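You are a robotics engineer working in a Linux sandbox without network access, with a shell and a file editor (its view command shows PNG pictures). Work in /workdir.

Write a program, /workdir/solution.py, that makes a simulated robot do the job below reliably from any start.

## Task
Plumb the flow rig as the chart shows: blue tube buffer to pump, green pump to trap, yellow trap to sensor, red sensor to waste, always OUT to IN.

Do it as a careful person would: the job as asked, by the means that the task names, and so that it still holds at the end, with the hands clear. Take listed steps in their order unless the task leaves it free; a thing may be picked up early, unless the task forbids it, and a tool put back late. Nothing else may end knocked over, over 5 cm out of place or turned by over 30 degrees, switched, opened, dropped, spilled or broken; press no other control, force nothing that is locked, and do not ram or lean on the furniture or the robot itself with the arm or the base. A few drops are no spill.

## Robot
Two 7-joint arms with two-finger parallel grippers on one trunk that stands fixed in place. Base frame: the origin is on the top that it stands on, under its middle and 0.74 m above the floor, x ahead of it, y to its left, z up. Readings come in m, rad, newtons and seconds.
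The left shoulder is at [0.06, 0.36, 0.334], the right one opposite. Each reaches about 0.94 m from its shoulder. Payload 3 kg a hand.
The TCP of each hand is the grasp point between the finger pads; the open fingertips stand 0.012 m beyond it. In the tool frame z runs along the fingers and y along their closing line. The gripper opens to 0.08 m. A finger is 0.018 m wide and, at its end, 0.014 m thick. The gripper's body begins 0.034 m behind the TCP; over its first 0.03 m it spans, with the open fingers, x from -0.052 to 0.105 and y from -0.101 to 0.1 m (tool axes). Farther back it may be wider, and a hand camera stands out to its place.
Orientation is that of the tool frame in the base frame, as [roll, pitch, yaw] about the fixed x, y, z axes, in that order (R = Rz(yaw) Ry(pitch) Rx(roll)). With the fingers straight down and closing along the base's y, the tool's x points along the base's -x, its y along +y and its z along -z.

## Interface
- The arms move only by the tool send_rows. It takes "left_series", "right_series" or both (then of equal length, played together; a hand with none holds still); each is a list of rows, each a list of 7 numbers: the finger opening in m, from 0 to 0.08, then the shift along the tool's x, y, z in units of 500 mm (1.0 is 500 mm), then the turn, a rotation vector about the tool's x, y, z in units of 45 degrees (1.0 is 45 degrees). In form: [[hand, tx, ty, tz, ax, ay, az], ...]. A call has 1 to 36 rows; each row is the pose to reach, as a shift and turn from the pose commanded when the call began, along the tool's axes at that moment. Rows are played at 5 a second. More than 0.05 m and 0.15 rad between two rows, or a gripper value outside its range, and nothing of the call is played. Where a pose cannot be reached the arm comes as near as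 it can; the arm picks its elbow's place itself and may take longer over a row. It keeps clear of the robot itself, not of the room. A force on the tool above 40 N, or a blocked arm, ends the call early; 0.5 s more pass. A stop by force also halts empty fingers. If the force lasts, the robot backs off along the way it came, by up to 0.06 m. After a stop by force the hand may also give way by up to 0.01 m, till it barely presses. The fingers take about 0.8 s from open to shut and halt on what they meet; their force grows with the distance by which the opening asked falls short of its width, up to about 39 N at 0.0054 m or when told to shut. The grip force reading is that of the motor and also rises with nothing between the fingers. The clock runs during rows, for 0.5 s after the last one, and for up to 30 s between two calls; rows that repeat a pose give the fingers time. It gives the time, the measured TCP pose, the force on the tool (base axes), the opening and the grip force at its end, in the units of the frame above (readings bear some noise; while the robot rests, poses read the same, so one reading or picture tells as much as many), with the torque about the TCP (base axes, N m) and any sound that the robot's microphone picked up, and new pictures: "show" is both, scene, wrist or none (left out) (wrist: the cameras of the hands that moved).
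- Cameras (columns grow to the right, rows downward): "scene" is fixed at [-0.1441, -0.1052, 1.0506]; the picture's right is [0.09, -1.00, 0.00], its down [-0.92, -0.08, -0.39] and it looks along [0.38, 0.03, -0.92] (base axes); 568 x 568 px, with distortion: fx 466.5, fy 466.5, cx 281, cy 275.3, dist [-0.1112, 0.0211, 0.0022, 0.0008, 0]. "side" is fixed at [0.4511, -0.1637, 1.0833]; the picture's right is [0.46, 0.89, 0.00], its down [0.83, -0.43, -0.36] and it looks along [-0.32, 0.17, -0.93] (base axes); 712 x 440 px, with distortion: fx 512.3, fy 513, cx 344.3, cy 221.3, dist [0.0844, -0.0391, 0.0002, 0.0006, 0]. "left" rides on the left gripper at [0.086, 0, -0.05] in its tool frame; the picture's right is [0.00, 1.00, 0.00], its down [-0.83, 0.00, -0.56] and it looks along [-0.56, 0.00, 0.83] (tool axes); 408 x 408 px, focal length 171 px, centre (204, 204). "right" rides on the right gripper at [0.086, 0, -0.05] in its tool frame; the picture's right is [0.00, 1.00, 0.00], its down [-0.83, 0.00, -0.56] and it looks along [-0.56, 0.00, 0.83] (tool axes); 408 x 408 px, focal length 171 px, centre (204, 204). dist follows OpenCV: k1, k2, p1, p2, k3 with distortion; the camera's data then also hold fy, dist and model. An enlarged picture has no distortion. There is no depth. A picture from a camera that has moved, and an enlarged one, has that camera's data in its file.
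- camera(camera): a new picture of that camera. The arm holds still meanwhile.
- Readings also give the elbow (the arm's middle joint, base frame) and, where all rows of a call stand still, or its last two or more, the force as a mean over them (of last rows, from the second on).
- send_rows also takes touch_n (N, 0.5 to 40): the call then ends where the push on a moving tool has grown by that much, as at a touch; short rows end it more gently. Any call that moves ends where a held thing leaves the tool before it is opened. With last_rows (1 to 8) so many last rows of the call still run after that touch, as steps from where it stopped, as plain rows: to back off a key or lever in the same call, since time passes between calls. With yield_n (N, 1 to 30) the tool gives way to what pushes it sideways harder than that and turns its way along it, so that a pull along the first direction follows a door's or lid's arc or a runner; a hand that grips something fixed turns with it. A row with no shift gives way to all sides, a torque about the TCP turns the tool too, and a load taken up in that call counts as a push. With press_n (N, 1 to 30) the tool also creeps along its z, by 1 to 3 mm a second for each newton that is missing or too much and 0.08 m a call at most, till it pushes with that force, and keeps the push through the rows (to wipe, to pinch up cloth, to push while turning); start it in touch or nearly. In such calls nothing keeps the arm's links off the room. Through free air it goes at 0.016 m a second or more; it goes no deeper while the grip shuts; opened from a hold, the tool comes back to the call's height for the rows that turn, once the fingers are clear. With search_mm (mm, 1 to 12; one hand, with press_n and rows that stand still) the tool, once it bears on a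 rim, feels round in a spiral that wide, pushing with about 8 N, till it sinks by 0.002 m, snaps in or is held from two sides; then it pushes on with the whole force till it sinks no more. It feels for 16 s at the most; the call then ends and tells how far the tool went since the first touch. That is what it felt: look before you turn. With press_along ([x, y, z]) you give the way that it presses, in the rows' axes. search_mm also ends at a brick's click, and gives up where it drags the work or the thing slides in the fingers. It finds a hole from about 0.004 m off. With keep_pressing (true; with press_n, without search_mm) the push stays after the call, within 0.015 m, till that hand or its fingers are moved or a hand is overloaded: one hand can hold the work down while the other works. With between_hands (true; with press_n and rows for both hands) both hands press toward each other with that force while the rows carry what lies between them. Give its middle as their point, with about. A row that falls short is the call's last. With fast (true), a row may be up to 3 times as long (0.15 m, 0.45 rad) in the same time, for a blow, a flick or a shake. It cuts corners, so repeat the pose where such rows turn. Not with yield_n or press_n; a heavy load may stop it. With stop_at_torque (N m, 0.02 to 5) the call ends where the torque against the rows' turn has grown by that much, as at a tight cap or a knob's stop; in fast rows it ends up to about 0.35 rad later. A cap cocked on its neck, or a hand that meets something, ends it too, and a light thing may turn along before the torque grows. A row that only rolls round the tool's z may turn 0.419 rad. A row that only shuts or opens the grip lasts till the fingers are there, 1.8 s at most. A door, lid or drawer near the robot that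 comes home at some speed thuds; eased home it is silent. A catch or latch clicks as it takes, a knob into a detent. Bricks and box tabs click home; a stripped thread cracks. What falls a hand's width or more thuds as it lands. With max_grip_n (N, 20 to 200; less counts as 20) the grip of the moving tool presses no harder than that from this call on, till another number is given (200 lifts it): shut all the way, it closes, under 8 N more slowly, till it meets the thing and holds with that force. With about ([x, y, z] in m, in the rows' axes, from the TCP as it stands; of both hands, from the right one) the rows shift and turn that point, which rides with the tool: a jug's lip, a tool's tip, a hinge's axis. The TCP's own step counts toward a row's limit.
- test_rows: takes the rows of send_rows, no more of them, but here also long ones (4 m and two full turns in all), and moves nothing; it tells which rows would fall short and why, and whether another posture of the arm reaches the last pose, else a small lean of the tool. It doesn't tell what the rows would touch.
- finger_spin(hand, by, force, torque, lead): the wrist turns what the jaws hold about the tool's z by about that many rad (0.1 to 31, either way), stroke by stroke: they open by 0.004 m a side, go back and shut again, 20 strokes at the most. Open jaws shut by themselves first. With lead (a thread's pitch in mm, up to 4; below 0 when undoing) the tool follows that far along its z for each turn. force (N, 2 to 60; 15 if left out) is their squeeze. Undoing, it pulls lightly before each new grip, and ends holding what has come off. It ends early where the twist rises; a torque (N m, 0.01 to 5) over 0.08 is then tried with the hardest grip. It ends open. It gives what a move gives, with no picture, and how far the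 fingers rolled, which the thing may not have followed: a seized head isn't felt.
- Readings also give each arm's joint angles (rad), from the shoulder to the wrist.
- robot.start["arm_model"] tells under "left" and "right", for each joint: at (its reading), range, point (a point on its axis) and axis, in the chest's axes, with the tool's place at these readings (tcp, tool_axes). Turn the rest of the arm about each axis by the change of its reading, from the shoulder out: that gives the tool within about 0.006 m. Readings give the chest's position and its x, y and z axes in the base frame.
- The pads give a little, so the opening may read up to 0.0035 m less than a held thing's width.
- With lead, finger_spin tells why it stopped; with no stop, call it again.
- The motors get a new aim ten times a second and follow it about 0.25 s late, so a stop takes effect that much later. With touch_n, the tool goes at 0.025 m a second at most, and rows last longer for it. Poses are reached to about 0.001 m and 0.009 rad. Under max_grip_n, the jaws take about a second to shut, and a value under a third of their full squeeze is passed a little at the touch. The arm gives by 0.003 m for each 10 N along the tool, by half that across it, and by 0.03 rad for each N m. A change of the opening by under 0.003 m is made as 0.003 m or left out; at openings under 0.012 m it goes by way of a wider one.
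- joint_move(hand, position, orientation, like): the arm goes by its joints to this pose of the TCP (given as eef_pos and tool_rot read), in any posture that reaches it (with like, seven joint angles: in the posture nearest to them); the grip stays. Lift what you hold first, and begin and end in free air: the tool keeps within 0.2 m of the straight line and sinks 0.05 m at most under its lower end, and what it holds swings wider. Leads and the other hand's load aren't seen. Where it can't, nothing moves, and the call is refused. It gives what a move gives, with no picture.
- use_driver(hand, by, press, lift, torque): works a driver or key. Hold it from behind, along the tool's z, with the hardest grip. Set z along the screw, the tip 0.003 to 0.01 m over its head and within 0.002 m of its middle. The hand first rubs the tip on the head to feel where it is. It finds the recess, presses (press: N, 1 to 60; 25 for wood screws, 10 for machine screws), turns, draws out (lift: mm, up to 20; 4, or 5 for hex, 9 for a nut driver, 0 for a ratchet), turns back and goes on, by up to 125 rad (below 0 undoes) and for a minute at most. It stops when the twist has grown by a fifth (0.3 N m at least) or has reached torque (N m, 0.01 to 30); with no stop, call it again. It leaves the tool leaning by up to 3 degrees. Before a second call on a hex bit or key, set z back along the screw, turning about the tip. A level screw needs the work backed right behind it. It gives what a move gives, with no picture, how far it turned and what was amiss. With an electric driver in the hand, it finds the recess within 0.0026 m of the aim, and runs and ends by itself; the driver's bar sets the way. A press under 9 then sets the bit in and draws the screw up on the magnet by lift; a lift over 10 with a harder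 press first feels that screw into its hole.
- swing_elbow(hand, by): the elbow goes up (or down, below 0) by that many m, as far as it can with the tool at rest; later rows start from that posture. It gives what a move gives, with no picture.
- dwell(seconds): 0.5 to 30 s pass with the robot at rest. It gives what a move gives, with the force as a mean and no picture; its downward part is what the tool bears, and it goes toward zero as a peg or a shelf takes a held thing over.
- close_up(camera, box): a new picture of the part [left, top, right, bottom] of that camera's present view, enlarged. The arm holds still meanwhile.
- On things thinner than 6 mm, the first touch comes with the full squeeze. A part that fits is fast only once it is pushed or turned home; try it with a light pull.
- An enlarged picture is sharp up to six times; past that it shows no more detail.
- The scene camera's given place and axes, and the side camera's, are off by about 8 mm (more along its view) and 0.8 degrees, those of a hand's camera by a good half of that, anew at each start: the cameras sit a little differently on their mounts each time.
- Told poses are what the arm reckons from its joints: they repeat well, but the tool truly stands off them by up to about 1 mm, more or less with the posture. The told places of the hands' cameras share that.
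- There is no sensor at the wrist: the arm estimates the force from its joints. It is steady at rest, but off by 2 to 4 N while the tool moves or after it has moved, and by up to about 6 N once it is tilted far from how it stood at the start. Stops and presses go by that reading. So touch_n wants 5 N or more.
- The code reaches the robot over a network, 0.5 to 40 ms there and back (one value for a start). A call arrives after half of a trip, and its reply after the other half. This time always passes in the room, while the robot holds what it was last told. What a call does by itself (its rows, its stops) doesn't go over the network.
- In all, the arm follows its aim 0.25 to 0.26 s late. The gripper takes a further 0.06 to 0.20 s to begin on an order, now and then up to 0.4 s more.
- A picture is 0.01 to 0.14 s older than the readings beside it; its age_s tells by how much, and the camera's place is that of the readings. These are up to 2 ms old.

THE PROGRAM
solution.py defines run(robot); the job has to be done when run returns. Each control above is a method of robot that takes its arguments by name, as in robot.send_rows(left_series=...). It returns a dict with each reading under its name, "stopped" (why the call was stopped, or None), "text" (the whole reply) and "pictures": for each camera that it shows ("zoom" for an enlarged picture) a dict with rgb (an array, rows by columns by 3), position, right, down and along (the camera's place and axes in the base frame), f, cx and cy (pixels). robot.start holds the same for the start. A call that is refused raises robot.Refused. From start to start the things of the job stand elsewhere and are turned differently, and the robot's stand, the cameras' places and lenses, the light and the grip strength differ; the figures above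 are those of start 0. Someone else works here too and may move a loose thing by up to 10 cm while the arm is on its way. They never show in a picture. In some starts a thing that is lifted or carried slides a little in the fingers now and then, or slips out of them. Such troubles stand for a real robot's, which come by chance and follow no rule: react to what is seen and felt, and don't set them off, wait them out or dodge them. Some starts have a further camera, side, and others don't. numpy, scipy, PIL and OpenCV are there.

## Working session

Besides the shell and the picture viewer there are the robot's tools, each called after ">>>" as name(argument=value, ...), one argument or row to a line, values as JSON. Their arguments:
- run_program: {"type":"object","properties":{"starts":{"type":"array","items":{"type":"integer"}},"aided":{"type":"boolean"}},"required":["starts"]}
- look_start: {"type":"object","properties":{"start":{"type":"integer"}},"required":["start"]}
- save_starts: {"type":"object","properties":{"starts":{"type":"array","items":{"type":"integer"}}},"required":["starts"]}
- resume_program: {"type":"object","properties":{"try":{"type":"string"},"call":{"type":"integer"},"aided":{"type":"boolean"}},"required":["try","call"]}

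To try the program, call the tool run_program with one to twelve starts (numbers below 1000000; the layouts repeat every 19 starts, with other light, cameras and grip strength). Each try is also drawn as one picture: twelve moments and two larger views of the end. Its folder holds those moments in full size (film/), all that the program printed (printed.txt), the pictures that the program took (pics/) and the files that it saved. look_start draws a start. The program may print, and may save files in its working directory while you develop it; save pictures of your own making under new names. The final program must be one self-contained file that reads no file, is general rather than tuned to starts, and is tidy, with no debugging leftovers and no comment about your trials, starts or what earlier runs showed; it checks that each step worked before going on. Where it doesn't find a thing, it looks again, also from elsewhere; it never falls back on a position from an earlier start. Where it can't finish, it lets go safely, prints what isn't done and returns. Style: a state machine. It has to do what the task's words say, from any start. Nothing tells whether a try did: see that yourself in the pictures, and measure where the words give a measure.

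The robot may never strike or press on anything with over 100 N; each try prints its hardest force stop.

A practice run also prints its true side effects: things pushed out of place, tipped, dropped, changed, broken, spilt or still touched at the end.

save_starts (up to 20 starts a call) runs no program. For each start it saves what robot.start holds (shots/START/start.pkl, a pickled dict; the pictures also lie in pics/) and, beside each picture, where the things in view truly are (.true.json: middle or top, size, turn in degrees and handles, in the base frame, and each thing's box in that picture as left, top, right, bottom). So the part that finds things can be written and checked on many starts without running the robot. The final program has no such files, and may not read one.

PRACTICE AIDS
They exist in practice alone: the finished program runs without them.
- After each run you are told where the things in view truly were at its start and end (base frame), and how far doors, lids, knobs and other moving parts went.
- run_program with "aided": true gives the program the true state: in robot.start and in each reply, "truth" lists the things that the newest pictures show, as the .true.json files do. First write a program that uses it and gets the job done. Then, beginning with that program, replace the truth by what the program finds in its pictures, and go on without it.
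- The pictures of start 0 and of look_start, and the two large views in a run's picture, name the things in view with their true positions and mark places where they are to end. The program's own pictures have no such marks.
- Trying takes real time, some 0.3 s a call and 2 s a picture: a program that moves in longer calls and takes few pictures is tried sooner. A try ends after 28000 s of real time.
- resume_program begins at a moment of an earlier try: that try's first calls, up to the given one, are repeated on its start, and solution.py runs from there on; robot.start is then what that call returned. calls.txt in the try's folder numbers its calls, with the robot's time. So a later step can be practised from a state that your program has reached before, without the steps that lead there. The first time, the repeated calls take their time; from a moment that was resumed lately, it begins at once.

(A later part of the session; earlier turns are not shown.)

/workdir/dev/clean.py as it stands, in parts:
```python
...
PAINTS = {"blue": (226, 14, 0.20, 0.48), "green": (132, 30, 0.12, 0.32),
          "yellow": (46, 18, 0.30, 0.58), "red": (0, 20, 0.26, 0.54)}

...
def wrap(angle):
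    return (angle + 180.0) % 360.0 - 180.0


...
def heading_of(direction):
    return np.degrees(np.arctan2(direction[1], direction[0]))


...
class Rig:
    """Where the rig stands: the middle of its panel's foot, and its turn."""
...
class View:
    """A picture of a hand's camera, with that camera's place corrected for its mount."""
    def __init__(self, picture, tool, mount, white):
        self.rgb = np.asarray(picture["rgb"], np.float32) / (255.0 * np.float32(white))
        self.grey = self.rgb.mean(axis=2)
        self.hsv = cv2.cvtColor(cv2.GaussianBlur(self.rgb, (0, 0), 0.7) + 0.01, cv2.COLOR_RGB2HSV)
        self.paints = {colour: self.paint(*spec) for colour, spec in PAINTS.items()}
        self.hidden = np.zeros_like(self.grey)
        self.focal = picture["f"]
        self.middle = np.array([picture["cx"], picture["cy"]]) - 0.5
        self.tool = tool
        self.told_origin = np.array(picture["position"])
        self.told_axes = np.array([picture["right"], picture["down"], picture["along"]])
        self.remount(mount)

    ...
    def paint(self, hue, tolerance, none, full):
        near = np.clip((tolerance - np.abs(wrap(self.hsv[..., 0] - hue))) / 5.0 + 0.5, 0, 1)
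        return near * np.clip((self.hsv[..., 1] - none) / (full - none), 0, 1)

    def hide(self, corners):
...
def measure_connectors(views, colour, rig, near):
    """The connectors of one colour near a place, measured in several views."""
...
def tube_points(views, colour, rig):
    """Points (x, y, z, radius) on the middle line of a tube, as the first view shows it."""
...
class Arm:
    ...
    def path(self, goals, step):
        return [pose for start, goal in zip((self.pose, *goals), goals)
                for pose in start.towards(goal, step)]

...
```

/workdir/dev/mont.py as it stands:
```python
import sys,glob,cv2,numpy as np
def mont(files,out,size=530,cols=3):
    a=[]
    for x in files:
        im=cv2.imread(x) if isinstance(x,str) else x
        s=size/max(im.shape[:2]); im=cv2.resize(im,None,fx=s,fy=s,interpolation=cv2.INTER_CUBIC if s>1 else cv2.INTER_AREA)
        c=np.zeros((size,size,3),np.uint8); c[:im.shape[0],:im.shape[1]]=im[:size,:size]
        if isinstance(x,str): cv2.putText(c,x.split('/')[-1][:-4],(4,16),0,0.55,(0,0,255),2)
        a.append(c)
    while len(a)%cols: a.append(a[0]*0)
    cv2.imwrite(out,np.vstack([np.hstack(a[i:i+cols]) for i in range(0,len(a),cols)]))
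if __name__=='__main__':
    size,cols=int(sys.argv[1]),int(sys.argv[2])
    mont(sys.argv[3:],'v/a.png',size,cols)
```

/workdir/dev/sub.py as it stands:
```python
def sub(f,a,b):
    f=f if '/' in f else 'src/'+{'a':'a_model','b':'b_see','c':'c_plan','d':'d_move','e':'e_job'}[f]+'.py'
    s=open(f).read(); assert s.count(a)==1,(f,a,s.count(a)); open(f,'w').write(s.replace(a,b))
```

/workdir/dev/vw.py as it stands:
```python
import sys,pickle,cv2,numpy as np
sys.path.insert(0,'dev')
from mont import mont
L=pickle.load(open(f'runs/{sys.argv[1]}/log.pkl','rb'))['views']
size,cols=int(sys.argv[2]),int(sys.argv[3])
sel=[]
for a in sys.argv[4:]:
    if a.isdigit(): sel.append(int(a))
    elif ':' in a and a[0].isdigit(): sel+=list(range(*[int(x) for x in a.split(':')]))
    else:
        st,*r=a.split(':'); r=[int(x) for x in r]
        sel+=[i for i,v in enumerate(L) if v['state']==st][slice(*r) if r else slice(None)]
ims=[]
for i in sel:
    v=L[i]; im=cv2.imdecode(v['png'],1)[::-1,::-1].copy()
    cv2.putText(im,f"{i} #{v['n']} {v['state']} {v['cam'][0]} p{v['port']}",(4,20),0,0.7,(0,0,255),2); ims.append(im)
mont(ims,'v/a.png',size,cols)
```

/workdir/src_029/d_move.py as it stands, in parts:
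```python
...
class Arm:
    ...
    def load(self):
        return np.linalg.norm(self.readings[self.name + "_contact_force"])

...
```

```bash
cd /workdir && python3 dev/sum.py 042_start24 | cut -c1-220 | head -120
```

```text
#40 y:TRAPO r v11 c(181,173,6 h17 p0 q93) c(196,126,6 h17 p0 q92) G(y7 t-0 s-11 $1.5) w11.6 STOW
#74 r:WASTI l v16 c(242,187,6 h28 p0 q91) c(265,143,6 h27 p0 q91)
#90 r:WASTI r v20 c(243,187,6 h27 p0 q92) c(266,143,6 h28 p0 q91) G(y8 t30 s-16 $2.9) w11.9 L(204,-0,26 y-0 t20)->221,-0
#122 r:WASTI l v25 c(221,0,6 h-10 p0 q93) G(y-10 t13 s-7 $0.0) w11.6 STOW
#160 b:BUFFO r v30 c(217,-60,6 h-4 p0 q94) c(213,-110,6 h-4 p0 q93) G(y-14 t26 s-7 $0.6 plug) w11.6 aim34 P <snap@182>
#191 b:PUMPI r v36 c(205,74,6 h-46 p0 q91) G(y-36 t13 s-7 $0.4 plug) touch w11.9 aim40 P <snap@215>
#228 g:TRAPI l v42 c(145,-124,6 h22 p0 q94) c(164,-170,6 h22 p0 q94) G(y22 t-0 s-7 $1.7) w11.9 L(198,-29,14 y0 t0)->205,-30
#260 g:TRAPI r v47 c(205,-30,6 h1 p0 q94) G(y1 t13 s-7 $0.0 plug) w11.6 aim51 P <snap@284>
#290 g:PUMPO r v53 c(176,-66,6 h-67 p0 q92) G(y-57 t13 s-7 $0.9 plug) w11.9 aim57 P <snap@314>
#327 y:TRAPO r v59
#336 y:TRAPO r v62
#345 y:TRAPO r v65
#361 y:TRAPO r v69
#373 y:TRAPO r v73
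#385 y:TRAPO r v77
#401 y:TRAPO l v81
#410 y:TRAPO l v84
#419 y:TRAPO l v87
#432 y:TRAPO r v90
#441 y:TRAPO r v93
#450 y:TRAPO r v96
#466 y:TRAPO r v100
#482 y:TRAPO l v104
#494 y:TRAPO l v108
#510 y:TRAPO l v112
#519 y:TRAPO l v115
#528 y:TRAPO l v118
#541 y:TRAPO r v121
#550 y:TRAPO r v124
#559 y:TRAPO r v127
#575 y:TRAPO r v131
#587 y:TRAPO r v135
#599 y:TRAPO r v139
#615 y:SENSI r v143
#624 y:SENSI r v146
#633 y:SENSI r v149
#649 y:SENSI r v153
#661 y:SENSI r v157
#673 y:SENSI r v161
#689 y:SENSI l v165
#698 y:SENSI l v168
#707 y:SENSI l v171
#720 y:SENSI r v174
#729 y:SENSI r v177
#738 y:SENSI r v180
#754 y:SENSI r v184
#766 y:SENSI r v188
#778 y:SENSI r v192
#794 y:SENSI l v196
#803 y:SENSI l v199
#812 y:SENSI l v202
#825 y:SENSI r v205
#834 y:SENSI r v208
#843 y:SENSI r v211
#859 y:SENSI r v215
#871 y:SENSI r v219
#883 y:SENSI r v223
#899 r:WASTI l v227 c(388,527,7 h78 p-4 q95) c(414,509,10 h95 p-20 q94) G(y95 t7 s-7 $0.1 plug) w11.9 FETCH aim231 P <snap@930>
#936 r:SENSO l v233 c(245,-80,6 h32 p0 q92) G(y12 t22 s-7 $0.5 plug) w11.9 aim237 P <snap@960>
#973 y:TRAPO r v239
#982 y:TRAPO r v242
#991 y:TRAPO r v245
#1007 y:TRAPO r v249
#1019 y:TRAPO r v253
#1031 y:TRAPO r v257
#1047 y:TRAPO l v261
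#1056 y:TRAPO l v264
#1065 y:TRAPO l v267
#1078 y:TRAPO r v270
#1087 y:TRAPO r v273
#1096 y:TRAPO r v276
#1112 y:TRAPO r v280
#1128 y:TRAPO l v284
#1140 y:TRAPO l v288
#1156 y:TRAPO l v292
#1165 y:TRAPO l v295
#1174 y:TRAPO l v298
#1187 y:TRAPO r v301
#1196 y:TRAPO r v304
#1205 y:TRAPO r v307
#1221 y:TRAPO r v311
#1233 y:TRAPO r v315
#1245 y:TRAPO r v319
#1261 y:SENSI r v323
#1270 y:SENSI r v326
#1279 y:SENSI r v329
#1295 y:SENSI r v333
#1307 y:SENSI r v337
#1319 y:SENSI r v341
#1335 y:SENSI l v345
#1344 y:SENSI l v348
#1353 y:SENSI l v351
#1366 y:SENSI r v354
#1375 y:SENSI r v357
#1384 y:SENSI r v360
#1400 y:SENSI r v364
#1416 y:SENSI l v368
#1428 y:SENSI l v372
#1444 y:SENSI l v376
#1453 y:SENSI l v379
#1462 y:SENSI l v382
#1475 y:SENSI r v385
#1484 y:SENSI r v388
#1493 y:SENSI r v391
#1509 y:SENSI r v395
#1521 y:SENSI r v399
#1533 y:SENSI r v403 [INSPECT] [FINISH]
```

```bash
cd /workdir && cat dev/build.sh dev/sub.py && python3 dev/vw.py 042_start24 500 3 59 60 61
```

```text
cd /workdir
cat src/a_model.py src/b_see.py src/c_plan.py src/d_move.py src/e_job.py > dev/clean.py
if [ "$1" = final ]; then cp dev/clean.py solution.py; else cat dev/clean.py dev/wrap.py > solution.py; fi
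python3 -m py_compile solution.py && wc -l solution.py
def sub(f,a,b):
    f=f if '/' in f else 'src/'+{'a':'a_model','b':'b_see','c':'c_plan','d':'d_move','e':'e_job'}[f]+'.py'
    s=open(f).read(); assert s.count(a)==1,(f,a,s.count(a)); open(f,'w').write(s.replace(a,b))
```

View /workdir/v/a.png

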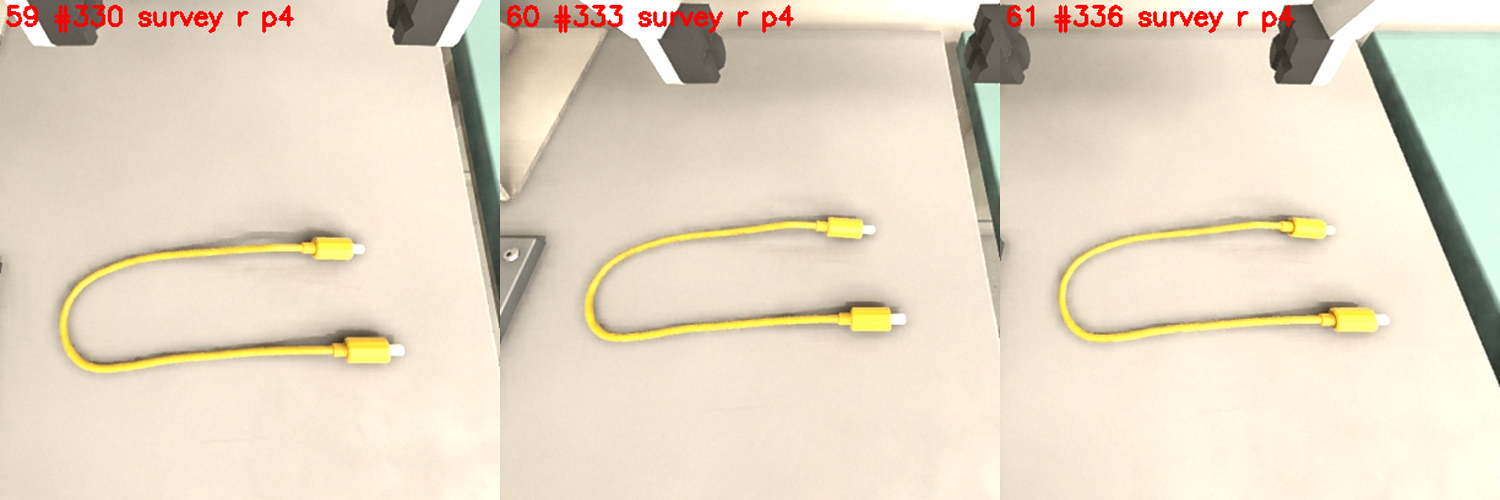

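```bash
cd /workdir && cp -r src src_042 && cat > /tmp/p.py <<'E'
exec(open('dev/sub.py').read())
sub('b','''        self.rgb = np.asarray(picture["rgb"], np.float32) / (255.0 * np.float32(white))
        self.grey = self.rgb.mean(axis=2)
        self.hsv = cv2.cvtColor(cv2.GaussianBlur(self.rgb, (0, 0), 0.7) + 0.01, cv2.COLOR_RGB2HSV)
''','''        raw, white = np.asarray(picture["rgb"], np.float32) / 255.0, np.float32(white)
        self.rgb = np.minimum(raw / white, 1.0 / white.max())  # clipped channels stay equal
        self.grey = self.rgb.mean(axis=2)
        self.hsv = cv2.cvtColor(cv2.GaussianBlur(self.rgb, (0, 0), 0.7) + 0.01, cv2.COLOR_RGB2HSV)
        self.hsv[..., 1] *= 1.0 + 0.25 * (raw > 0.98).sum(axis=2)  # glare makes paints look pale
''')
sub('a','"yellow": (46, 18, 0.30, 0.58)','"yellow": (49, 21, 0.30, 0.58)')
E
python3 /tmp/p.py && sh dev/build.sh && cat > dev/t9.py <<'E'
import sys,pickle,cv2,numpy as np
sys.path.insert(0,'dev')
from clean import *
np.set_printoptions(precision=4,suppress=True,linewidth=200)
run=sys.argv[1]
L=pickle.load(open(f'runs/{run}/log.pkl','rb'))['views']
def mk(v,gain):
    rgb=np.clip(cv2.imdecode(v['png'],1)[...,::-1].astype(np.float32)*gain,0,255)
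    return View(dict(v,rgb=rgb),v['axes'],v['mount'],v['white'])
for i in map(int,sys.argv[2:]):
    v=L[i]; rig=Rig(*v['rig'])
    print([ (t['centre'],wrap(t['yaw']+90)) for t in v['truth'] if t['name']==v['colour']+' connector'])
    for gain in (0.5,1,1.1,1.25,1.4):
        V=[mk(L[i+k],gain) for k in range(3)]
        cs=measure_connectors(V,v['colour'],rig,v['target'])
        print(i,gain,[(c.centre,round(heading_of(c.axis)),round(c.quality,2)) for c in cs],len(tube_points(V,v['colour'],rig)),[len(tube_points(V,c,rig)) for c in PAINTS])
E
python3 dev/t9.py 042_start24 59 62 227 11 30 42
```

```text
1971 solution.py
[([0.412, -0.512, 0.009], -88.0), ([0.354, -0.529, 0.007], -90.0)]
59 0.5 [(array([ 0.3547, -0.5291,  0.0085]), -91, 0.82), (array([ 0.4127, -0.5118,  0.0088]), -90, 0.76)] 246 [0, 0, 246, 0]
59 1 [(array([ 0.3544, -0.5292,  0.0079]), -91, 0.92), (array([ 0.4124, -0.5122,  0.0088]), -90, 0.92)] 240 [0, 0, 240, 0]
59 1.1 [(array([ 0.3545, -0.5292,  0.0074]), -90, 0.9), (array([ 0.4125, -0.512 ,  0.0088]), -90, 0.88)] 246 [0, 0, 246, 0]
59 1.25 [(array([ 0.3548, -0.5289,  0.0077]), -90, 0.82), (array([ 0.4129, -0.5118,  0.0091]), -90, 0.76)] 263 [0, 0, 263, 0]
59 1.4 [(array([ 0.355 , -0.529 ,  0.0065]), -90, 0.71)] 223 [0, 0, 223, 0]
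[([0.412, -0.512, 0.009], -88.0), ([0.354, -0.529, 0.007], -90.0)]
62 0.5 [(array([ 0.3545, -0.5295,  0.0085]), -91, 0.82), (array([ 0.4129, -0.5123,  0.0099]), -89, 0.78)] 213 [0, 0, 213, 0]
62 1 [(array([ 0.3542, -0.5296,  0.0072]), -91, 0.93), (array([ 0.4125, -0.5125,  0.0093]), -90, 0.92)] 184 [0, 0, 184, 0]
62 1.1 [(array([ 0.3544, -0.5295,  0.0073]), -90, 0.9), (array([ 0.4125, -0.5124,  0.0088]), -90, 0.89)] 188 [0, 0, 188, 0]
62 1.25 [(array([ 0.3546, -0.5294,  0.0085]), -90, 0.82), (array([ 0.4128, -0.5122,  0.0089]), -90, 0.78)] 216 [0, 0, 216, 0]
62 1.4 [(array([ 0.3548, -0.5295,  0.0065]), -90, 0.73)] 200 [0, 0, 200, 0]
[([0.389, 0.527, 0.007], 78.0), ([0.415, 0.509, 0.009], 92.0)]
227 0.5 [(array([0.3884, 0.5269, 0.0072]), 78, 0.95), (array([0.4145, 0.5088, 0.0098]), 95, 0.94)] 222 [0, 0, 0, 222]
227 1 [(array([0.3884, 0.5269, 0.0071]), 78, 0.95), (array([0.4145, 0.5088, 0.0098]), 95, 0.94)] 230 [0, 0, 0, 230]
227 1.1 [(array([0.3884, 0.5269, 0.0071]), 78, 0.95), (array([0.4145, 0.5088, 0.0098]), 95, 0.94)] 232 [0, 0, 0, 232]
227 1.25 [(array([0.3884, 0.5269, 0.0072]), 78, 0.95), (array([0.4145, 0.5088, 0.0098]), 95, 0.94)] 232 [0, 0, 0, 232]
227 1.4 [(array([0.3884, 0.5269, 0.0071]), 78, 0.95), (array([0.4145, 0.5088, 0.0098]), 95, 0.94)] 228 [0, 0, 0, 228]
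[([0.179, 0.173, 0.007], 17.0), ([0.195, 0.126, 0.007], 17.0)]
11 0.5 [(array([0.1809, 0.1734, 0.0065]), 17, 0.93), (array([0.1962, 0.1258, 0.0065]), 17, 0.92)] 216 [0, 0, 216, 277]
11 1 [(array([0.1809, 0.1734, 0.0065]), 17, 0.93), (array([0.1962, 0.1257, 0.0065]), 17, 0.93)] 219 [0, 0, 219, 271]
11 1.1 [(array([0.1809, 0.1734, 0.0065]), 17, 0.93), (array([0.1963, 0.1258, 0.0065]), 17, 0.93)] 227 [0, 0, 227, 270]
11 1.25 [(array([0.1809, 0.1734, 0.0065]), 17, 0.93), (array([0.1963, 0.1258, 0.0065]), 17, 0.93)] 235 [0, 0, 235, 265]
11 1.4 [(array([0.1809, 0.1734, 0.0065]), 17, 0.93), (array([0.1962, 0.1258, 0.0065]), 17, 0.91)] 215 [0, 0, 215, 271]
[([0.216, -0.059, 0.007], -4.0), ([0.213, -0.109, 0.007], -4.0)]
30 0.5 [(array([ 0.2168, -0.0597,  0.0065]), -4, 0.94), (array([ 0.2134, -0.1096,  0.0065]), -4, 0.93)] 286 [286, 212, 0, 0]
30 1 [(array([ 0.2168, -0.0597,  0.0065]), -4, 0.94), (array([ 0.2134, -0.1096,  0.0065]), -4, 0.93)] 287 [287, 221, 0, 0]
30 1.1 [(array([ 0.2134, -0.1094,  0.0065]), -4, 0.9), (array([ 0.2167, -0.0596,  0.0065]), -4, 0.89)] 269 [269, 219, 0, 0]
30 1.25 [(array([ 0.2131, -0.108 ,  0.0065]), -2, 0.71)] 250 [250, 210, 0, 0]
30 1.4 [] 120 [120, 192, 0, 0]
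[([0.145, -0.123, 0.007], 22.0), ([0.164, -0.169, 0.007], 22.0)]
42 0.5 [(array([ 0.1452, -0.1239,  0.0065]), 22, 0.94), (array([ 0.1638, -0.1701,  0.0065]), 22, 0.94)] 221 [0, 221, 0, 0]
42 1 [(array([ 0.1452, -0.1238,  0.0065]), 22, 0.94), (array([ 0.1638, -0.1701,  0.0065]), 22, 0.94)] 223 [0, 223, 0, 0]
42 1.1 [(array([ 0.1452, -0.1238,  0.0065]), 22, 0.94), (array([ 0.1638, -0.1701,  0.0065]), 22, 0.94)] 223 [0, 223, 0, 0]
42 1.25 [(array([ 0.1452, -0.1238,  0.0065]), 22, 0.94), (array([ 0.1638, -0.1701,  0.0065]), 22, 0.94)] 223 [0, 223, 0, 0]
42 1.4 [(array([ 0.1452, -0.1238,  0.0065]), 22, 0.94), (array([ 0.1638, -0.1701,  0.0065]), 22, 0.94)] 220 [0, 220, 0, 0]
```

```bash
cd /workdir && cat > /tmp/p.py <<'E'
exec(open('dev/sub.py').read())
sub('b','''        self.hsv[..., 1] *= 1.0 + 0.25 * (raw > 0.98).sum(axis=2)  # glare makes paints look pale
''','''        self.glare = (raw > 0.98).sum(axis=2, dtype=np.float32)  # it pales paints and shifts hues
''')
sub('b','''        near = np.clip((tolerance - np.abs(wrap(self.hsv[..., 0] - hue))) / 5.0 + 0.5, 0, 1)
        return near * np.clip((self.hsv[..., 1] - none) / (full - none), 0, 1)
''','''        leeway = tolerance + 10.0 * self.glare - np.abs(wrap(self.hsv[..., 0] - hue))
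        strength = (self.hsv[..., 1] * (1.0 + 0.25 * self.glare) - none) / (full - none)
        return np.clip(leeway / 5.0 + 0.5, 0, 1) * np.clip(strength, 0, 1)
''')
sub('a','"yellow": (49, 21, 0.30, 0.58)','"yellow": (47, 18, 0.30, 0.58)')
E
python3 /tmp/p.py && sh dev/build.sh && python3 dev/t9.py 042_start24 59 227 30 36 42 233; python3 - <<'E'
import pickle,numpy as np
o=pickle.load(open('/workdir/dev/col.pkl','rb'))
import collections
for col in ('blue','green','yellow','red'):
    r=np.array([x[3] for x in o if x[2]==col and x[5]>0.5])
    print(col,len(r),np.percentile(r.max(1),[0,1,5,50,95,99,100]))
E
```

```text
1972 solution.py
[([0.412, -0.512, 0.009], -88.0), ([0.354, -0.529, 0.007], -90.0)]
59 0.5 [] 196 [0, 0, 196, 0]
59 1 [(array([ 0.3544, -0.5292,  0.0079]), -91, 0.92), (array([ 0.4124, -0.5122,  0.0088]), -90, 0.92)] 240 [0, 0, 240, 0]
59 1.1 [(array([ 0.3545, -0.5292,  0.0074]), -90, 0.9), (array([ 0.4125, -0.512 ,  0.0088]), -90, 0.88)] 246 [0, 0, 246, 0]
59 1.25 [(array([ 0.3548, -0.5289,  0.0077]), -90, 0.82), (array([ 0.4129, -0.5118,  0.0091]), -90, 0.76)] 263 [0, 0, 263, 0]
59 1.4 [(array([ 0.355 , -0.529 ,  0.0065]), -90, 0.71)] 223 [0, 0, 223, 0]
[([0.389, 0.527, 0.007], 78.0), ([0.415, 0.509, 0.009], 92.0)]
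227 0.5 [(array([0.3884, 0.5269, 0.0072]), 78, 0.95), (array([0.4145, 0.5088, 0.0098]), 95, 0.94)] 222 [0, 0, 0, 222]
227 1 [(array([0.3884, 0.5269, 0.0071]), 78, 0.95), (array([0.4145, 0.5088, 0.0098]), 95, 0.94)] 230 [0, 0, 0, 230]
227 1.1 [(array([0.3884, 0.5269, 0.0071]), 78, 0.95), (array([0.4145, 0.5088, 0.0098]), 95, 0.94)] 232 [0, 0, 0, 232]
227 1.25 [(array([0.3884, 0.5269, 0.0072]), 78, 0.95), (array([0.4145, 0.5088, 0.0098]), 95, 0.94)] 232 [0, 0, 0, 232]
227 1.4 [(array([0.3884, 0.5269, 0.0071]), 78, 0.95), (array([0.4145, 0.5088, 0.0098]), 95, 0.94)] 228 [0, 0, 0, 228]
[([0.216, -0.059, 0.007], -4.0), ([0.213, -0.109, 0.007], -4.0)]
30 0.5 [(array([ 0.2168, -0.0597,  0.0065]), -4, 0.94), (array([ 0.2134, -0.1096,  0.0065]), -4, 0.93)] 286 [286, 212, 0, 0]
30 1 [(array([ 0.2168, -0.0597,  0.0065]), -4, 0.94), (array([ 0.2134, -0.1096,  0.0065]), -4, 0.93)] 286 [286, 221, 0, 0]
30 1.1 [(array([ 0.2168, -0.0596,  0.0065]), -4, 0.94), (array([ 0.2134, -0.1095,  0.0065]), -4, 0.93)] 268 [268, 219, 0, 0]
30 1.25 [(array([ 0.2167, -0.0596,  0.0065]), -4, 0.92), (array([ 0.2134, -0.1094,  0.0065]), -4, 0.92)] 268 [268, 210, 0, 0]
30 1.4 [(array([ 0.2129, -0.1078,  0.0065]), -1, 0.75), (array([ 0.2168, -0.0591,  0.0065]), -3, 0.71)] 261 [261, 192, 0, 0]
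[([0.269, 0.224, 0.047], 0.0), ([0.204, 0.074, 0.007], -46.0)]
36 0.5 [(array([0.2048, 0.0743, 0.0065]), -46, 0.91)] 153 [153, 0, 0, 0]
36 1 [(array([0.2047, 0.0744, 0.0065]), -46, 0.91)] 154 [154, 0, 0, 0]
36 1.1 [(array([0.2047, 0.0744, 0.0065]), -46, 0.9)] 155 [155, 0, 0, 0]
36 1.25 [(array([0.2048, 0.0744, 0.0065]), -46, 0.9)] 152 [152, 0, 0, 0]
36 1.4 [] 158 [158, 0, 0, 0]
[([0.145, -0.123, 0.007], 22.0), ([0.164, -0.169, 0.007], 22.0)]
42 0.5 [(array([ 0.1452, -0.1239,  0.0065]), 22, 0.94), (array([ 0.1638, -0.1701,  0.0065]), 22, 0.94)] 221 [0, 221, 0, 0]
42 1 [(array([ 0.1452, -0.1238,  0.0065]), 22, 0.94), (array([ 0.1638, -0.1701,  0.0065]), 22, 0.94)] 223 [0, 223, 0, 0]
42 1.1 [(array([ 0.1452, -0.1238,  0.0065]), 22, 0.94), (array([ 0.1638, -0.1701,  0.0065]), 22, 0.94)] 223 [0, 223, 0, 0]
42 1.25 [(array([ 0.1452, -0.1238,  0.0065]), 22, 0.94), (array([ 0.1638, -0.1701,  0.0065]), 22, 0.94)] 223 [0, 223, 0, 0]
42 1.4 [(array([ 0.1452, -0.1238,  0.0065]), 22, 0.94), (array([ 0.1638, -0.1701,  0.0065]), 22, 0.94)] 220 [0, 220, 0, 0]
[([0.245, -0.08, 0.007], 32.0), ([0.269, -0.224, 0.047], 0.0)]
233 0.5 [(array([ 0.2454, -0.0803,  0.0065]), 32, 0.92)] 223 [65, 150, 0, 223]
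233 1 [(array([ 0.2454, -0.0803,  0.0065]), 32, 0.92)] 221 [65, 152, 0, 221]
233 1.1 [(array([ 0.2454, -0.0803,  0.0065]), 32, 0.92)] 221 [65, 152, 0, 221]
233 1.25 [(array([ 0.2454, -0.0803,  0.0065]), 32, 0.92)] 222 [65, 152, 0, 222]
233 1.4 [(array([ 0.2454, -0.0803,  0.0065]), 32, 0.92)] 217 [65, 152, 0, 217]
blue 1699 [100.89941406 113.43125    123.8515625  159.16113281 197.85556641
 214.50669922 240.75      ]
green 1740 [ 74.625       87.49786133 100.03398438 125.54492188 160.33793945
 174.87996094 195.46875   ]
yellow 1936 [ 91.71875    128.93125    153.46972656 197.66894531 244.44238281
 254.64238281 255.        ]
red 2499 [ 77.17382812 110.52117187 126.20146484 161.5625     201.38046875
 223.13777344 254.03125   ]
```

```bash
cd /workdir && sed -i 's/"yellow": (47, 18, 0.30, 0.58)/"yellow": (49, 21, 0.30, 0.58)/' src/a_model.py && sh dev/build.sh && python3 - <<'E'
import pickle,numpy as np,cv2
np.set_printoptions(precision=2,suppress=True,linewidth=200)
o=pickle.load(open('/workdir/dev/col.pkl','rb'))
for col in ('blue','green','yellow','red'):
    X=[x for x in o if x[2]==col]
    r=np.array([x[3]/255/np.array(x[4]) for x in X],np.float32)
    h=cv2.cvtColor(r[None],cv2.COLOR_RGB2HSV)[0]
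    hh=(h[:,0]-{'blue':221,'green':134,'yellow':48,'red':2}[col]+180)%360-180
    k=(abs(hh)<40)&(h[:,1]>0.25)
    print(col,k.sum(),len(k),np.percentile(hh[k],[0,.5,1,5,50,95,99,99.5,100]),np.percentile(h[k,1],[0,1,5,50,95]))
    idx=np.nonzero(k)[0]; idx=idx[np.argsort(-abs(hh[idx]))][:8]
    for i in idx: print('   ',X[i][0],X[i][1],X[i][3],X[i][4],round(float(hh[i])),round(X[i][5],2),X[i][6])
E
```

```text
1972 solution.py
blue 1700 1715 [-34.18  -1.82  -1.64  -1.27  -0.35   1.37   2.37   3.14  24.7 ] [0.43 0.54 0.58 0.67 0.7 ]
    029_start38 126 [ 60.6  118.29 121.23] [1.03 1.   0.97] -34 0.0 [ 0.24 -0.03  0.01]
    024_start30 206 [ 85.31  77.19 128.  ] [1.05 1.02 0.94] 25 0.61 [0.27 0.03 0.05]
    028_start55 30 [ 55.    68.44 113.44] [0.97 1.01 1.02] 6 1.0 [0.22 0.08 0.01]
    024_start30 219 [ 71.5   86.88 137.84] [1.06 1.02 0.92] 6 0.78 [0.27 0.03 0.05]
    021_start28 141 [ 51.85  89.64 141.55] [1.   1.02 0.99] -5 1.0 [0.27 0.03 0.05]
    029_start40 201 [ 83.93 102.43 144.67] [0.99 1.03 0.98] 5 1.0 [0.24 0.08 0.01]
    029_start39 111 [ 50.81  84.68 131.94] [1.06 1.   0.94] -4 1.0 [0.27 0.03 0.05]
    036_start2 89 [ 57.16  75.27 128.68] [1.05 1.   0.95] 4 1.0 [0.24 0.16 0.01]
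green 1739 1847 [-23.65  -3.46  -2.82  -1.52   0.46   1.9    2.67   3.06   5.22] [0.28 0.4  0.45 0.53 0.57]
    021_start27 126 [58.88 93.18 51.33] [1.   1.02 0.98] -24 0.05 [ 0.24 -0.02  0.01]
    024_start37 24 [ 99.18 136.87 104.15] [1.02 1.02 0.96] 5 0.78 [ 0.2  -0.14  0.01]
    021_start29 26 [ 71.66 124.64  74.38] [1.03 1.01 0.96] -5 1.0 [ 0.25 -0.2   0.01]
    024_start33 212 [46.44 83.92 48.93] [1.02 1.02 0.95] -4 1.0 [ 0.27 -0.03  0.05]
    031_start44 29 [43.69 80.13 43.56] [1.06 1.01 0.92] -4 1.0 [ 0.26 -0.14  0.01]
    028_start49 30 [ 59.62 102.64  60.37] [1.05 1.01 0.94] -4 1.0 [ 0.23 -0.18  0.01]
    042_start4 48 [115.19 192.12 127.41] [1.03 1.02 0.95] 4 1.0 [ 0.17 -0.07  0.01]
    038_start12 40 [ 63.41 110.79  67.79] [1.01 1.02 0.96] -4 1.0 [ 0.22 -0.28  0.01]
yellow 2042 2107 [-15.52  -9.9   -8.08  -4.27  -2.66   4.02  19.24  19.6   39.99] [0.26 0.41 0.55 0.77 0.81]
    021_start29 79 [ 88.2  123.66  41.31] [1.03 1.01 0.96] 40 0.2 [ 0.26 -0.03  0.01]
    021_start28 120 [ 97.14 125.51  60.95] [0.94 1.02 1.04] 30 0.21 [ 0.24 -0.02  0.01]
    029_start44 147 [74.03 86.42 27.69] [1.06 1.01 0.92] 29 0.31 [ 0.18 -0.07  0.02]
    042_start24 129 [255.   255.   137.43] [1.07 1.01 0.92] 20 0.0 [ 0.41 -0.51  0.01]
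    042_start24 240 [254.62 254.56 133.49] [1.07 1.01 0.92] 20 0.0 [ 0.41 -0.51  0.01]
    042_start24 90 [254.06 254.34 128.68] [1.07 1.01 0.92] 20 0.0 [ 0.35 -0.53  0.01]
    042_start24 306 [254.59 254.72 128.43] [1.07 1.01 0.92] 20 0.0 [ 0.41 -0.51  0.01]
    042_start24 180 [254.43 254.61 127.9 ] [1.07 1.01 0.92] 20 0.0 [ 0.35 -0.53  0.01]
red 2559 2690 [-37.61  -2.14  -1.39  -0.18   1.22   2.31  31.45  35.76  39.93] [0.34 0.51 0.57 0.67 0.71]
    028_start50 123 [179.34 147.33  65.05] [1.   1.02 0.98] 40 0.0 [ 0.2  -0.03  0.01]
    021_start26 44 [143.46 114.72  39.34] [0.99 1.03 0.98] 39 0.0 [0.18 0.1  0.01]
    024_start35 129 [80.34 67.31 40.27] [1.05 1.02 0.93] 39 0.09 [0.24 0.13 0.01]
    031_start53 171 [213.12 149.37  45.05] [1.08 1.   0.92] 38 0.0 [0.23 0.06 0.01]
    031_start44 150 [142.62  75.49 101.3 ] [1.06 1.01 0.92] -38 0.0 [0.25 0.03 0.01]
    021_start28 51 [103.97  64.38  86.84] [1.   1.02 0.99] -37 0.09 [0.18 0.05 0.01]
    024_start34 178 [153.   113.38  44.79] [1.07 1.02 0.91] 37 0.07 [0.2  0.11 0.01]
    042_start16 75 [217.7  154.34  52.91] [1.07 1.01 0.91] 37 0.0 [ 0.26 -0.07  0.01]
```

```bash
cd /workdir && python3 dev/sum.py 042_start6 | cut -c1-260; grep -n "40 N\|force" runs/042_start6/dev.txt | grep -i stopped | cut -c1-400 | head; echo; python3 dev/sum.py 042_start21 | cut -c1-260;  grep -n "stopped" runs/042_start21/dev.txt | grep -v "as much as was asked" | cut -c1-400 | head
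```

```text
#40 y:TRAPO r v11 c(158,195,6 h33 p0 q93) c(186,154,6 h31 p0 q93) G(y31 t-15 s-7 $1.1) w11.8 STOW
#74 r:WASTI l v16 c(232,68,6 h-53 p0 q92) c(191,56,8 h-97 p7 q90) G(y-23 t13 s-11 $1.2) touch w11.8 STOW !stopped (left hand): the force o [RECOVER]
#103 r:WASTI l v21 c(200,43,8 h-83 p5 q91) c(261,89,6 h-24 p0 q90) G(y6 t30 s-11 $1.9) w11.8 STOW
#141 b:BUFFO r v26 c(180,-79,6 h1 p0 q92) c(180,-129,6 h2 p0 q92) G(y-9 t22 s-11 $1.4 plug) touch w11.8 !the held thing left the tool; th [RECOVER]
#167 b:BUFFO r v31 c(196,-11,6 h16 p0 q93) c(180,-129,6 h2 p0 q92) G(y36 t26 s-7 $0.7 plug) w11.8 aim35 P <snap@189>
#198 b:PUMPI r v37 c(198,83,6 h-47 p0 q90) G(y-37 t13 s-7 $0.6 plug) w11.9 aim41 P <snap@222>
#235 g:TRAPI l v43 c(227,-178,6 h-34 p0 q89) c(255,-136,6 h-33 p0 q88) G(y-13 t30 s-7 $2.5 plug) w11.6 L(200,-15,21 y0 t20)->204,-15
#270 g:TRAPI r v48 c(208,-14,6 h4 p0 q93) G(y4 t13 s-7 $0.0 plug) w11.8 aim52 P <snap@294>
#300 g:PUMPO r v54 c(222,-76,6 h-83 p0 q93) G(y-30 t13 s-75 $5.0) w3.0 L(163,-15,33 y-0 t3)->221,-30
#331 g:PUMPO r v59 c(190,-68,6 h-91 p0 q93) G(y-51 t18 s5 $4.6) w11.9 L(211,-30,17 y0 t18)->205,-30
#362 g:PUMPO r v64 c(218,-22,6 h-50 p0 q90) G(y-20 t18 s-7 $0.8 plug) w11.9 aim68 P <snap@386>
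#398 y:TRAPO r v70 c(449,-527,7 h-96 p3 q93) c(403,-511,8 h-87 p-11 q93) G(y-96 t13 s-11 $0.1 plug) w11.8 FETCH aim74 P <snap@427>
#437 y:SENSI l v76 c(207,-132,7 h-58 p-3 q91) G(y-38 t18 s-7 $0.7 plug) w11.8 aim80 P <snap@461>
#471 r:WASTI l v82 c(409,505,12 h91 p-39 q89) G(y51 t-15 s-7 $1.8 plug) w11.9 FETCH aim86 P <snap@502>
#508 r:SENSO l v88 c(239,-18,7 h70 p-5 q87) G(y33 t13 s-94 $7.5) w2.8 L(148,-123,27 y-45 t3)->201,-133
#536 r:SENSO l v93 c(263,-157,6 h-8 p0 q91) G(y-12 t13 s-51 $5.0) w2.9 L(152,-150,16 y0 t13)->205,-150
#566 r:SENSO l v98 c(215,-146,6 h9 p0 q93) G(y9 t13 s-7 $0.0 plug) w11.8 aim102 P <snap@590> [INSPECT] [FINISH]
98:    #88 109.9 send l ['touch_n'] p [0.2262 0.076  0.0141] [-23.6  12.9   0. ] F [-2.3, 1.4, 0.3] w 0.0338 q [-0.3  0.7  1.   2.8 -2.   0.7  2.1] ey 0.3718 stops so far: 1, the hardest at 40 N | stopped in row 10 (left hand): the force on the tool passed its limit at 40 N (the readings are from after the stop); the commanded pose is now the measured one
106:    #95 115.3 join l  p [0.2509 0.0927 0.0495] [-20.5  10.6   0.9] F [-8.8, -3.0, -2.3] w 0.0118 q [-0.5  0.5  1.1  2.8 -1.7  0.5  1.9] ey 0.3751 stops so far: 2, the hardest at 48 N | stopped (left hand): the force on the tool passed its limit at 48 N (the readings are from after the stop); the commanded pose is now the measured one
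107:  SETBACK stopped (left hand): the force on the tool passed its limit at 48 N (the readings are from after the stop); the commanded pose is now the measured one
109:    #96 116.0 send l ['touch_n'] p [0.2511 0.0925 0.0496] [-20.5  10.7   0.9] F [-3.8, 0.0, -2.7] w 0.0118 q [-0.5  0.5  1.1  2.8 -1.7  0.5  1.9] ey 0.3751 stops so far: 3, the hardest at 48 N | stopped in row 1 (left hand): the force on the tool passed its limit at 40 N (the readings are from after the stop); the commanded pose is now the measured one
147:    #129 166.3 send l ['touch_n'] p [0.4084 0.5    0.0296] [89.9 -0.   0.2] F [0.1, -1.1, 0.2] w 0.0118 q [-0.4  0.3  0.   2.8 -0.   0.1  1.2] ey 0.4248 stops so far: 3, the hardest at 48 N | stopped in row 6 (left hand): the force on the tool changed by as much as was asked; the commanded pose now lies on the row's line, as far along as the tool got
179:    #155 201.6 send r ['touch_n'] p [ 0.17   -0.0793  0.0149] [-8.9 21.8  0. ] F [-0.9, 0.0, -1.1] w 0.0248 q [-0.8 -0.5  2.4  2.9  0.3 -0.1  1.5] ey -0.1711 stops so far: 3, the hardest at 48 N | stopped in row 10 (right hand): the force on the tool changed by as much as was asked; the commanded pose now lies on the row's line, as far along as the tool got


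#40 y:TRAPO r v11 c(131,192,6 h-18 p0 q91) c(116,145,6 h-18 p0 q91) G(y-28 t-28 s-7 $0.4) w11.5 STOW
#74 r:WASTI l v16 c(231,14,7 h20 p-3 q95) c(214,67,7 h20 p-4 q94) G(y20 t18 s-1 $0.3) w11.5 STOW
#112 b:BUFFO r v21 c(242,-29,6 h-63 p0 q90) c(205,-46,6 h-61 p0 q90) G(y-23 t26 s-16 $3.9) w11.5 L(204,135,17 y-0 t26)->220,135
#140 b:BUFFO r v26 c(229,134,6 h8 p0 q94) G(y8 t26 s-7 $0.1 plug) w11.5 aim30 P <snap@162>
#168 b:PUMPI r v32 c(196,19,6 h-61 p0 q93) G(y-41 t13 s-7 $0.8 plug) w11.9 aim36 P <snap@192>
#205 g:TRAPI l v38 c(163,-155,6 h0 p0 q94) c(163,-205,6 h0 p0 q93) G(y0 t7 s-7 $1.7) w11.5 L(198,-15,16 y0 t7)->205,-15
#237 g:TRAPI r v43 c(207,-16,6 h9 p0 q93) G(y9 t13 s-7 $0.0 plug) w11.5 aim47 P <snap@261>
#267 g:PUMPO r v49 c(169,-68,6 h-69 p0 q93) G(y-59 t13 s-7 $1.0 plug) touch w11.9 aim53 P <snap@291>
#304 y:TRAPO r v55 c(412,-520,6 h-89 p0 q93) G(y-89 t13 s-7 $0.0 plug) w11.5 FETCH aim59 P <snap@333>
#343 y:SENSI l v61 c(202,-130,6 h-61 p0 q92) G(y-41 t18 s-7 $0.8 plug) w11.5 aim65 P <snap@367>
#377 r:WASTI l v67 c(387,527,7 h74 p-5 q94) c(414,500,10 h98 p-22 q92) G(y98 t7 s-7 $0.2 plug) w11.9 FETCH aim71 P <snap@408>
#414 r:SENSO l v73 c(258,-87,6 h24 p0 q90) G(y23 t13 s-53 $4.4) w2.9 L(153,-135,18 y-0 t13)->205,-135
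#442 r:SENSO l v78 c(223,-114,6 h21 p0 q94) G(y21 t22 s-7 $0.0 plug) w11.5 aim82 P <snap@466> [INSPECT] [FINISH]
184:    #162 212.5 send r ['press_n'] p [0.2633 0.2242 0.0563] [ 0.1 24.9 -0.8] F [-1.8, -1.0, 0.1] w 0.0115 q [ 1.8  0.7 -0.5  2.  -0.3  0.5  1.6] ey -0.098 the right tool went since the first touch: [0.0084, -0.0001, 0.001] | heard: snap | stopped in row 3 (right hand): it sank and bears again, or is held from two sides; the commanded pose is now the measured one
223:    #192 261.1 send r ['press_n'] p [0.2617 0.026  0.0553] [ 0.2  9.9 -0.7] F [-2.5, 0.2, -0.5] w 0.0119 q [ 1.7  0.4 -0.5  2.6  0.1  0.2  1.1] ey -0.1801 the right tool went since the first touch: [0.0088, 0.0003, 0.0005] | heard: snap | stopped in row 3 (right hand): it sank and bears again, or is held from two sides; the commanded pose is now the measured one
306:    #261 372.9 send r ['press_n'] p [0.2631 0.1379 0.0547] [ 0.4 12.9 -0.4] F [-1.9, -0.3, -1.0] w 0.0115 q [ 1.5  0.5 -0.3  2.3 -0.2  0.3  1.5] ey -0.1441 the right tool went since the first touch: [0.0076, -0.0002, 0.0009] | heard: snap | stopped in row 3 (right hand): it sank and bears again, or is held from two sides; the commanded pose is now the measured one
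333:    #281 404.1 send r ['touch_n'] p [ 0.1662 -0.0609  0.0141] [-59.4  12.7  -0.1] F [-1.5, 0.2, 1.3] w 0.0241 q [-1.  -0.4  2.5  2.8  0.6  0.2  2. ] ey -0.1759 stops so far: 1, the hardest at 40 N | stopped in row 10 (right hand): the force on the tool passed its limit at 40 N (the readings are from after the stop); the commanded pose is now the measured one
345:    #291 422.4 send r ['press_n'] p [ 0.2615 -0.0261  0.0544] [ 0.8 12.4 -0.6] F [-1.7, -1.1, -0.7] w 0.0119 q [-1.2 -0.3  2.4  2.8  0.3  0.   1. ] ey -0.1869 the right tool went since the first touch: [0.0078, 0.0001, 0.0012] | heard: snap | stops so far: 1, the hardest at 40 N | stopped in row 3 (right hand): it sank and bears again, or is held from two sides; the commanded pose is now the m
394:    #333 494.8 send r ['press_n'] p [0.262  0.0858 0.0554] [ 0.  13.1 -0.1] F [-1.0, 0.0, -0.7] w 0.0115 q [ 1.2  0.4 -0.   2.4 -0.7  0.3  1.8] ey -0.1832 the right tool went since the first touch: [0.0085, -0.0002, 0.0009] | heard: snap | stops so far: 1, the hardest at 40 N | stopped in row 3 (right hand): it sank and bears again, or is held from two sides; the commanded pose is now the meas
436:    #367 543.8 send l ['press_n'] p [ 0.2597 -0.0863  0.0556] [-0.1 17.8  0.2] F [-0.4, -0.3, -1.0] w 0.0115 q [ 1.6  0.4 -0.4  2.4 -0.5  0.2  1.7] ey 0.1629 the left tool went since the first touch: [0.0075, 0.0, 0.0011] | heard: snap | stops so far: 1, the hardest at 40 N | stopped in row 3 (left hand): it sank and bears again, or is held from two sides; the commanded pose is now the measure
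486:    #408 611.4 send l ['press_n'] p [ 0.2587 -0.2246  0.0555] [-0.3 28.4  1. ] F [-2.0, -0.8, -2.0] w 0.0119 q [ 1.8  0.7 -0.5  2.  -0.5  0.5  1.8] ey 0.0991 the left tool went since the first touch: [0.008, -0.0001, 0.0011] | heard: snap | stops so far: 1, the hardest at 40 N | stopped in row 3 (left hand): it sank and bears again, or is held from two sides; the commanded pose is now the meas
558:    #466 700.2 send l ['press_n'] p [ 0.2627 -0.1385  0.0553] [-0.5 22.4  0.4] F [-1.6, -0.4, -0.1] w 0.0115 q [ 2.   0.6 -0.7  2.3 -0.1  0.3  1.4] ey 0.1251 the left tool went since the first touch: [0.0077, -0.0002, 0.0007] | heard: snap | stops so far: 1, the hardest at 40 N | stopped in row 3 (left hand): it sank and bears again, or is held from two sides; the commanded pose is now the mea
```

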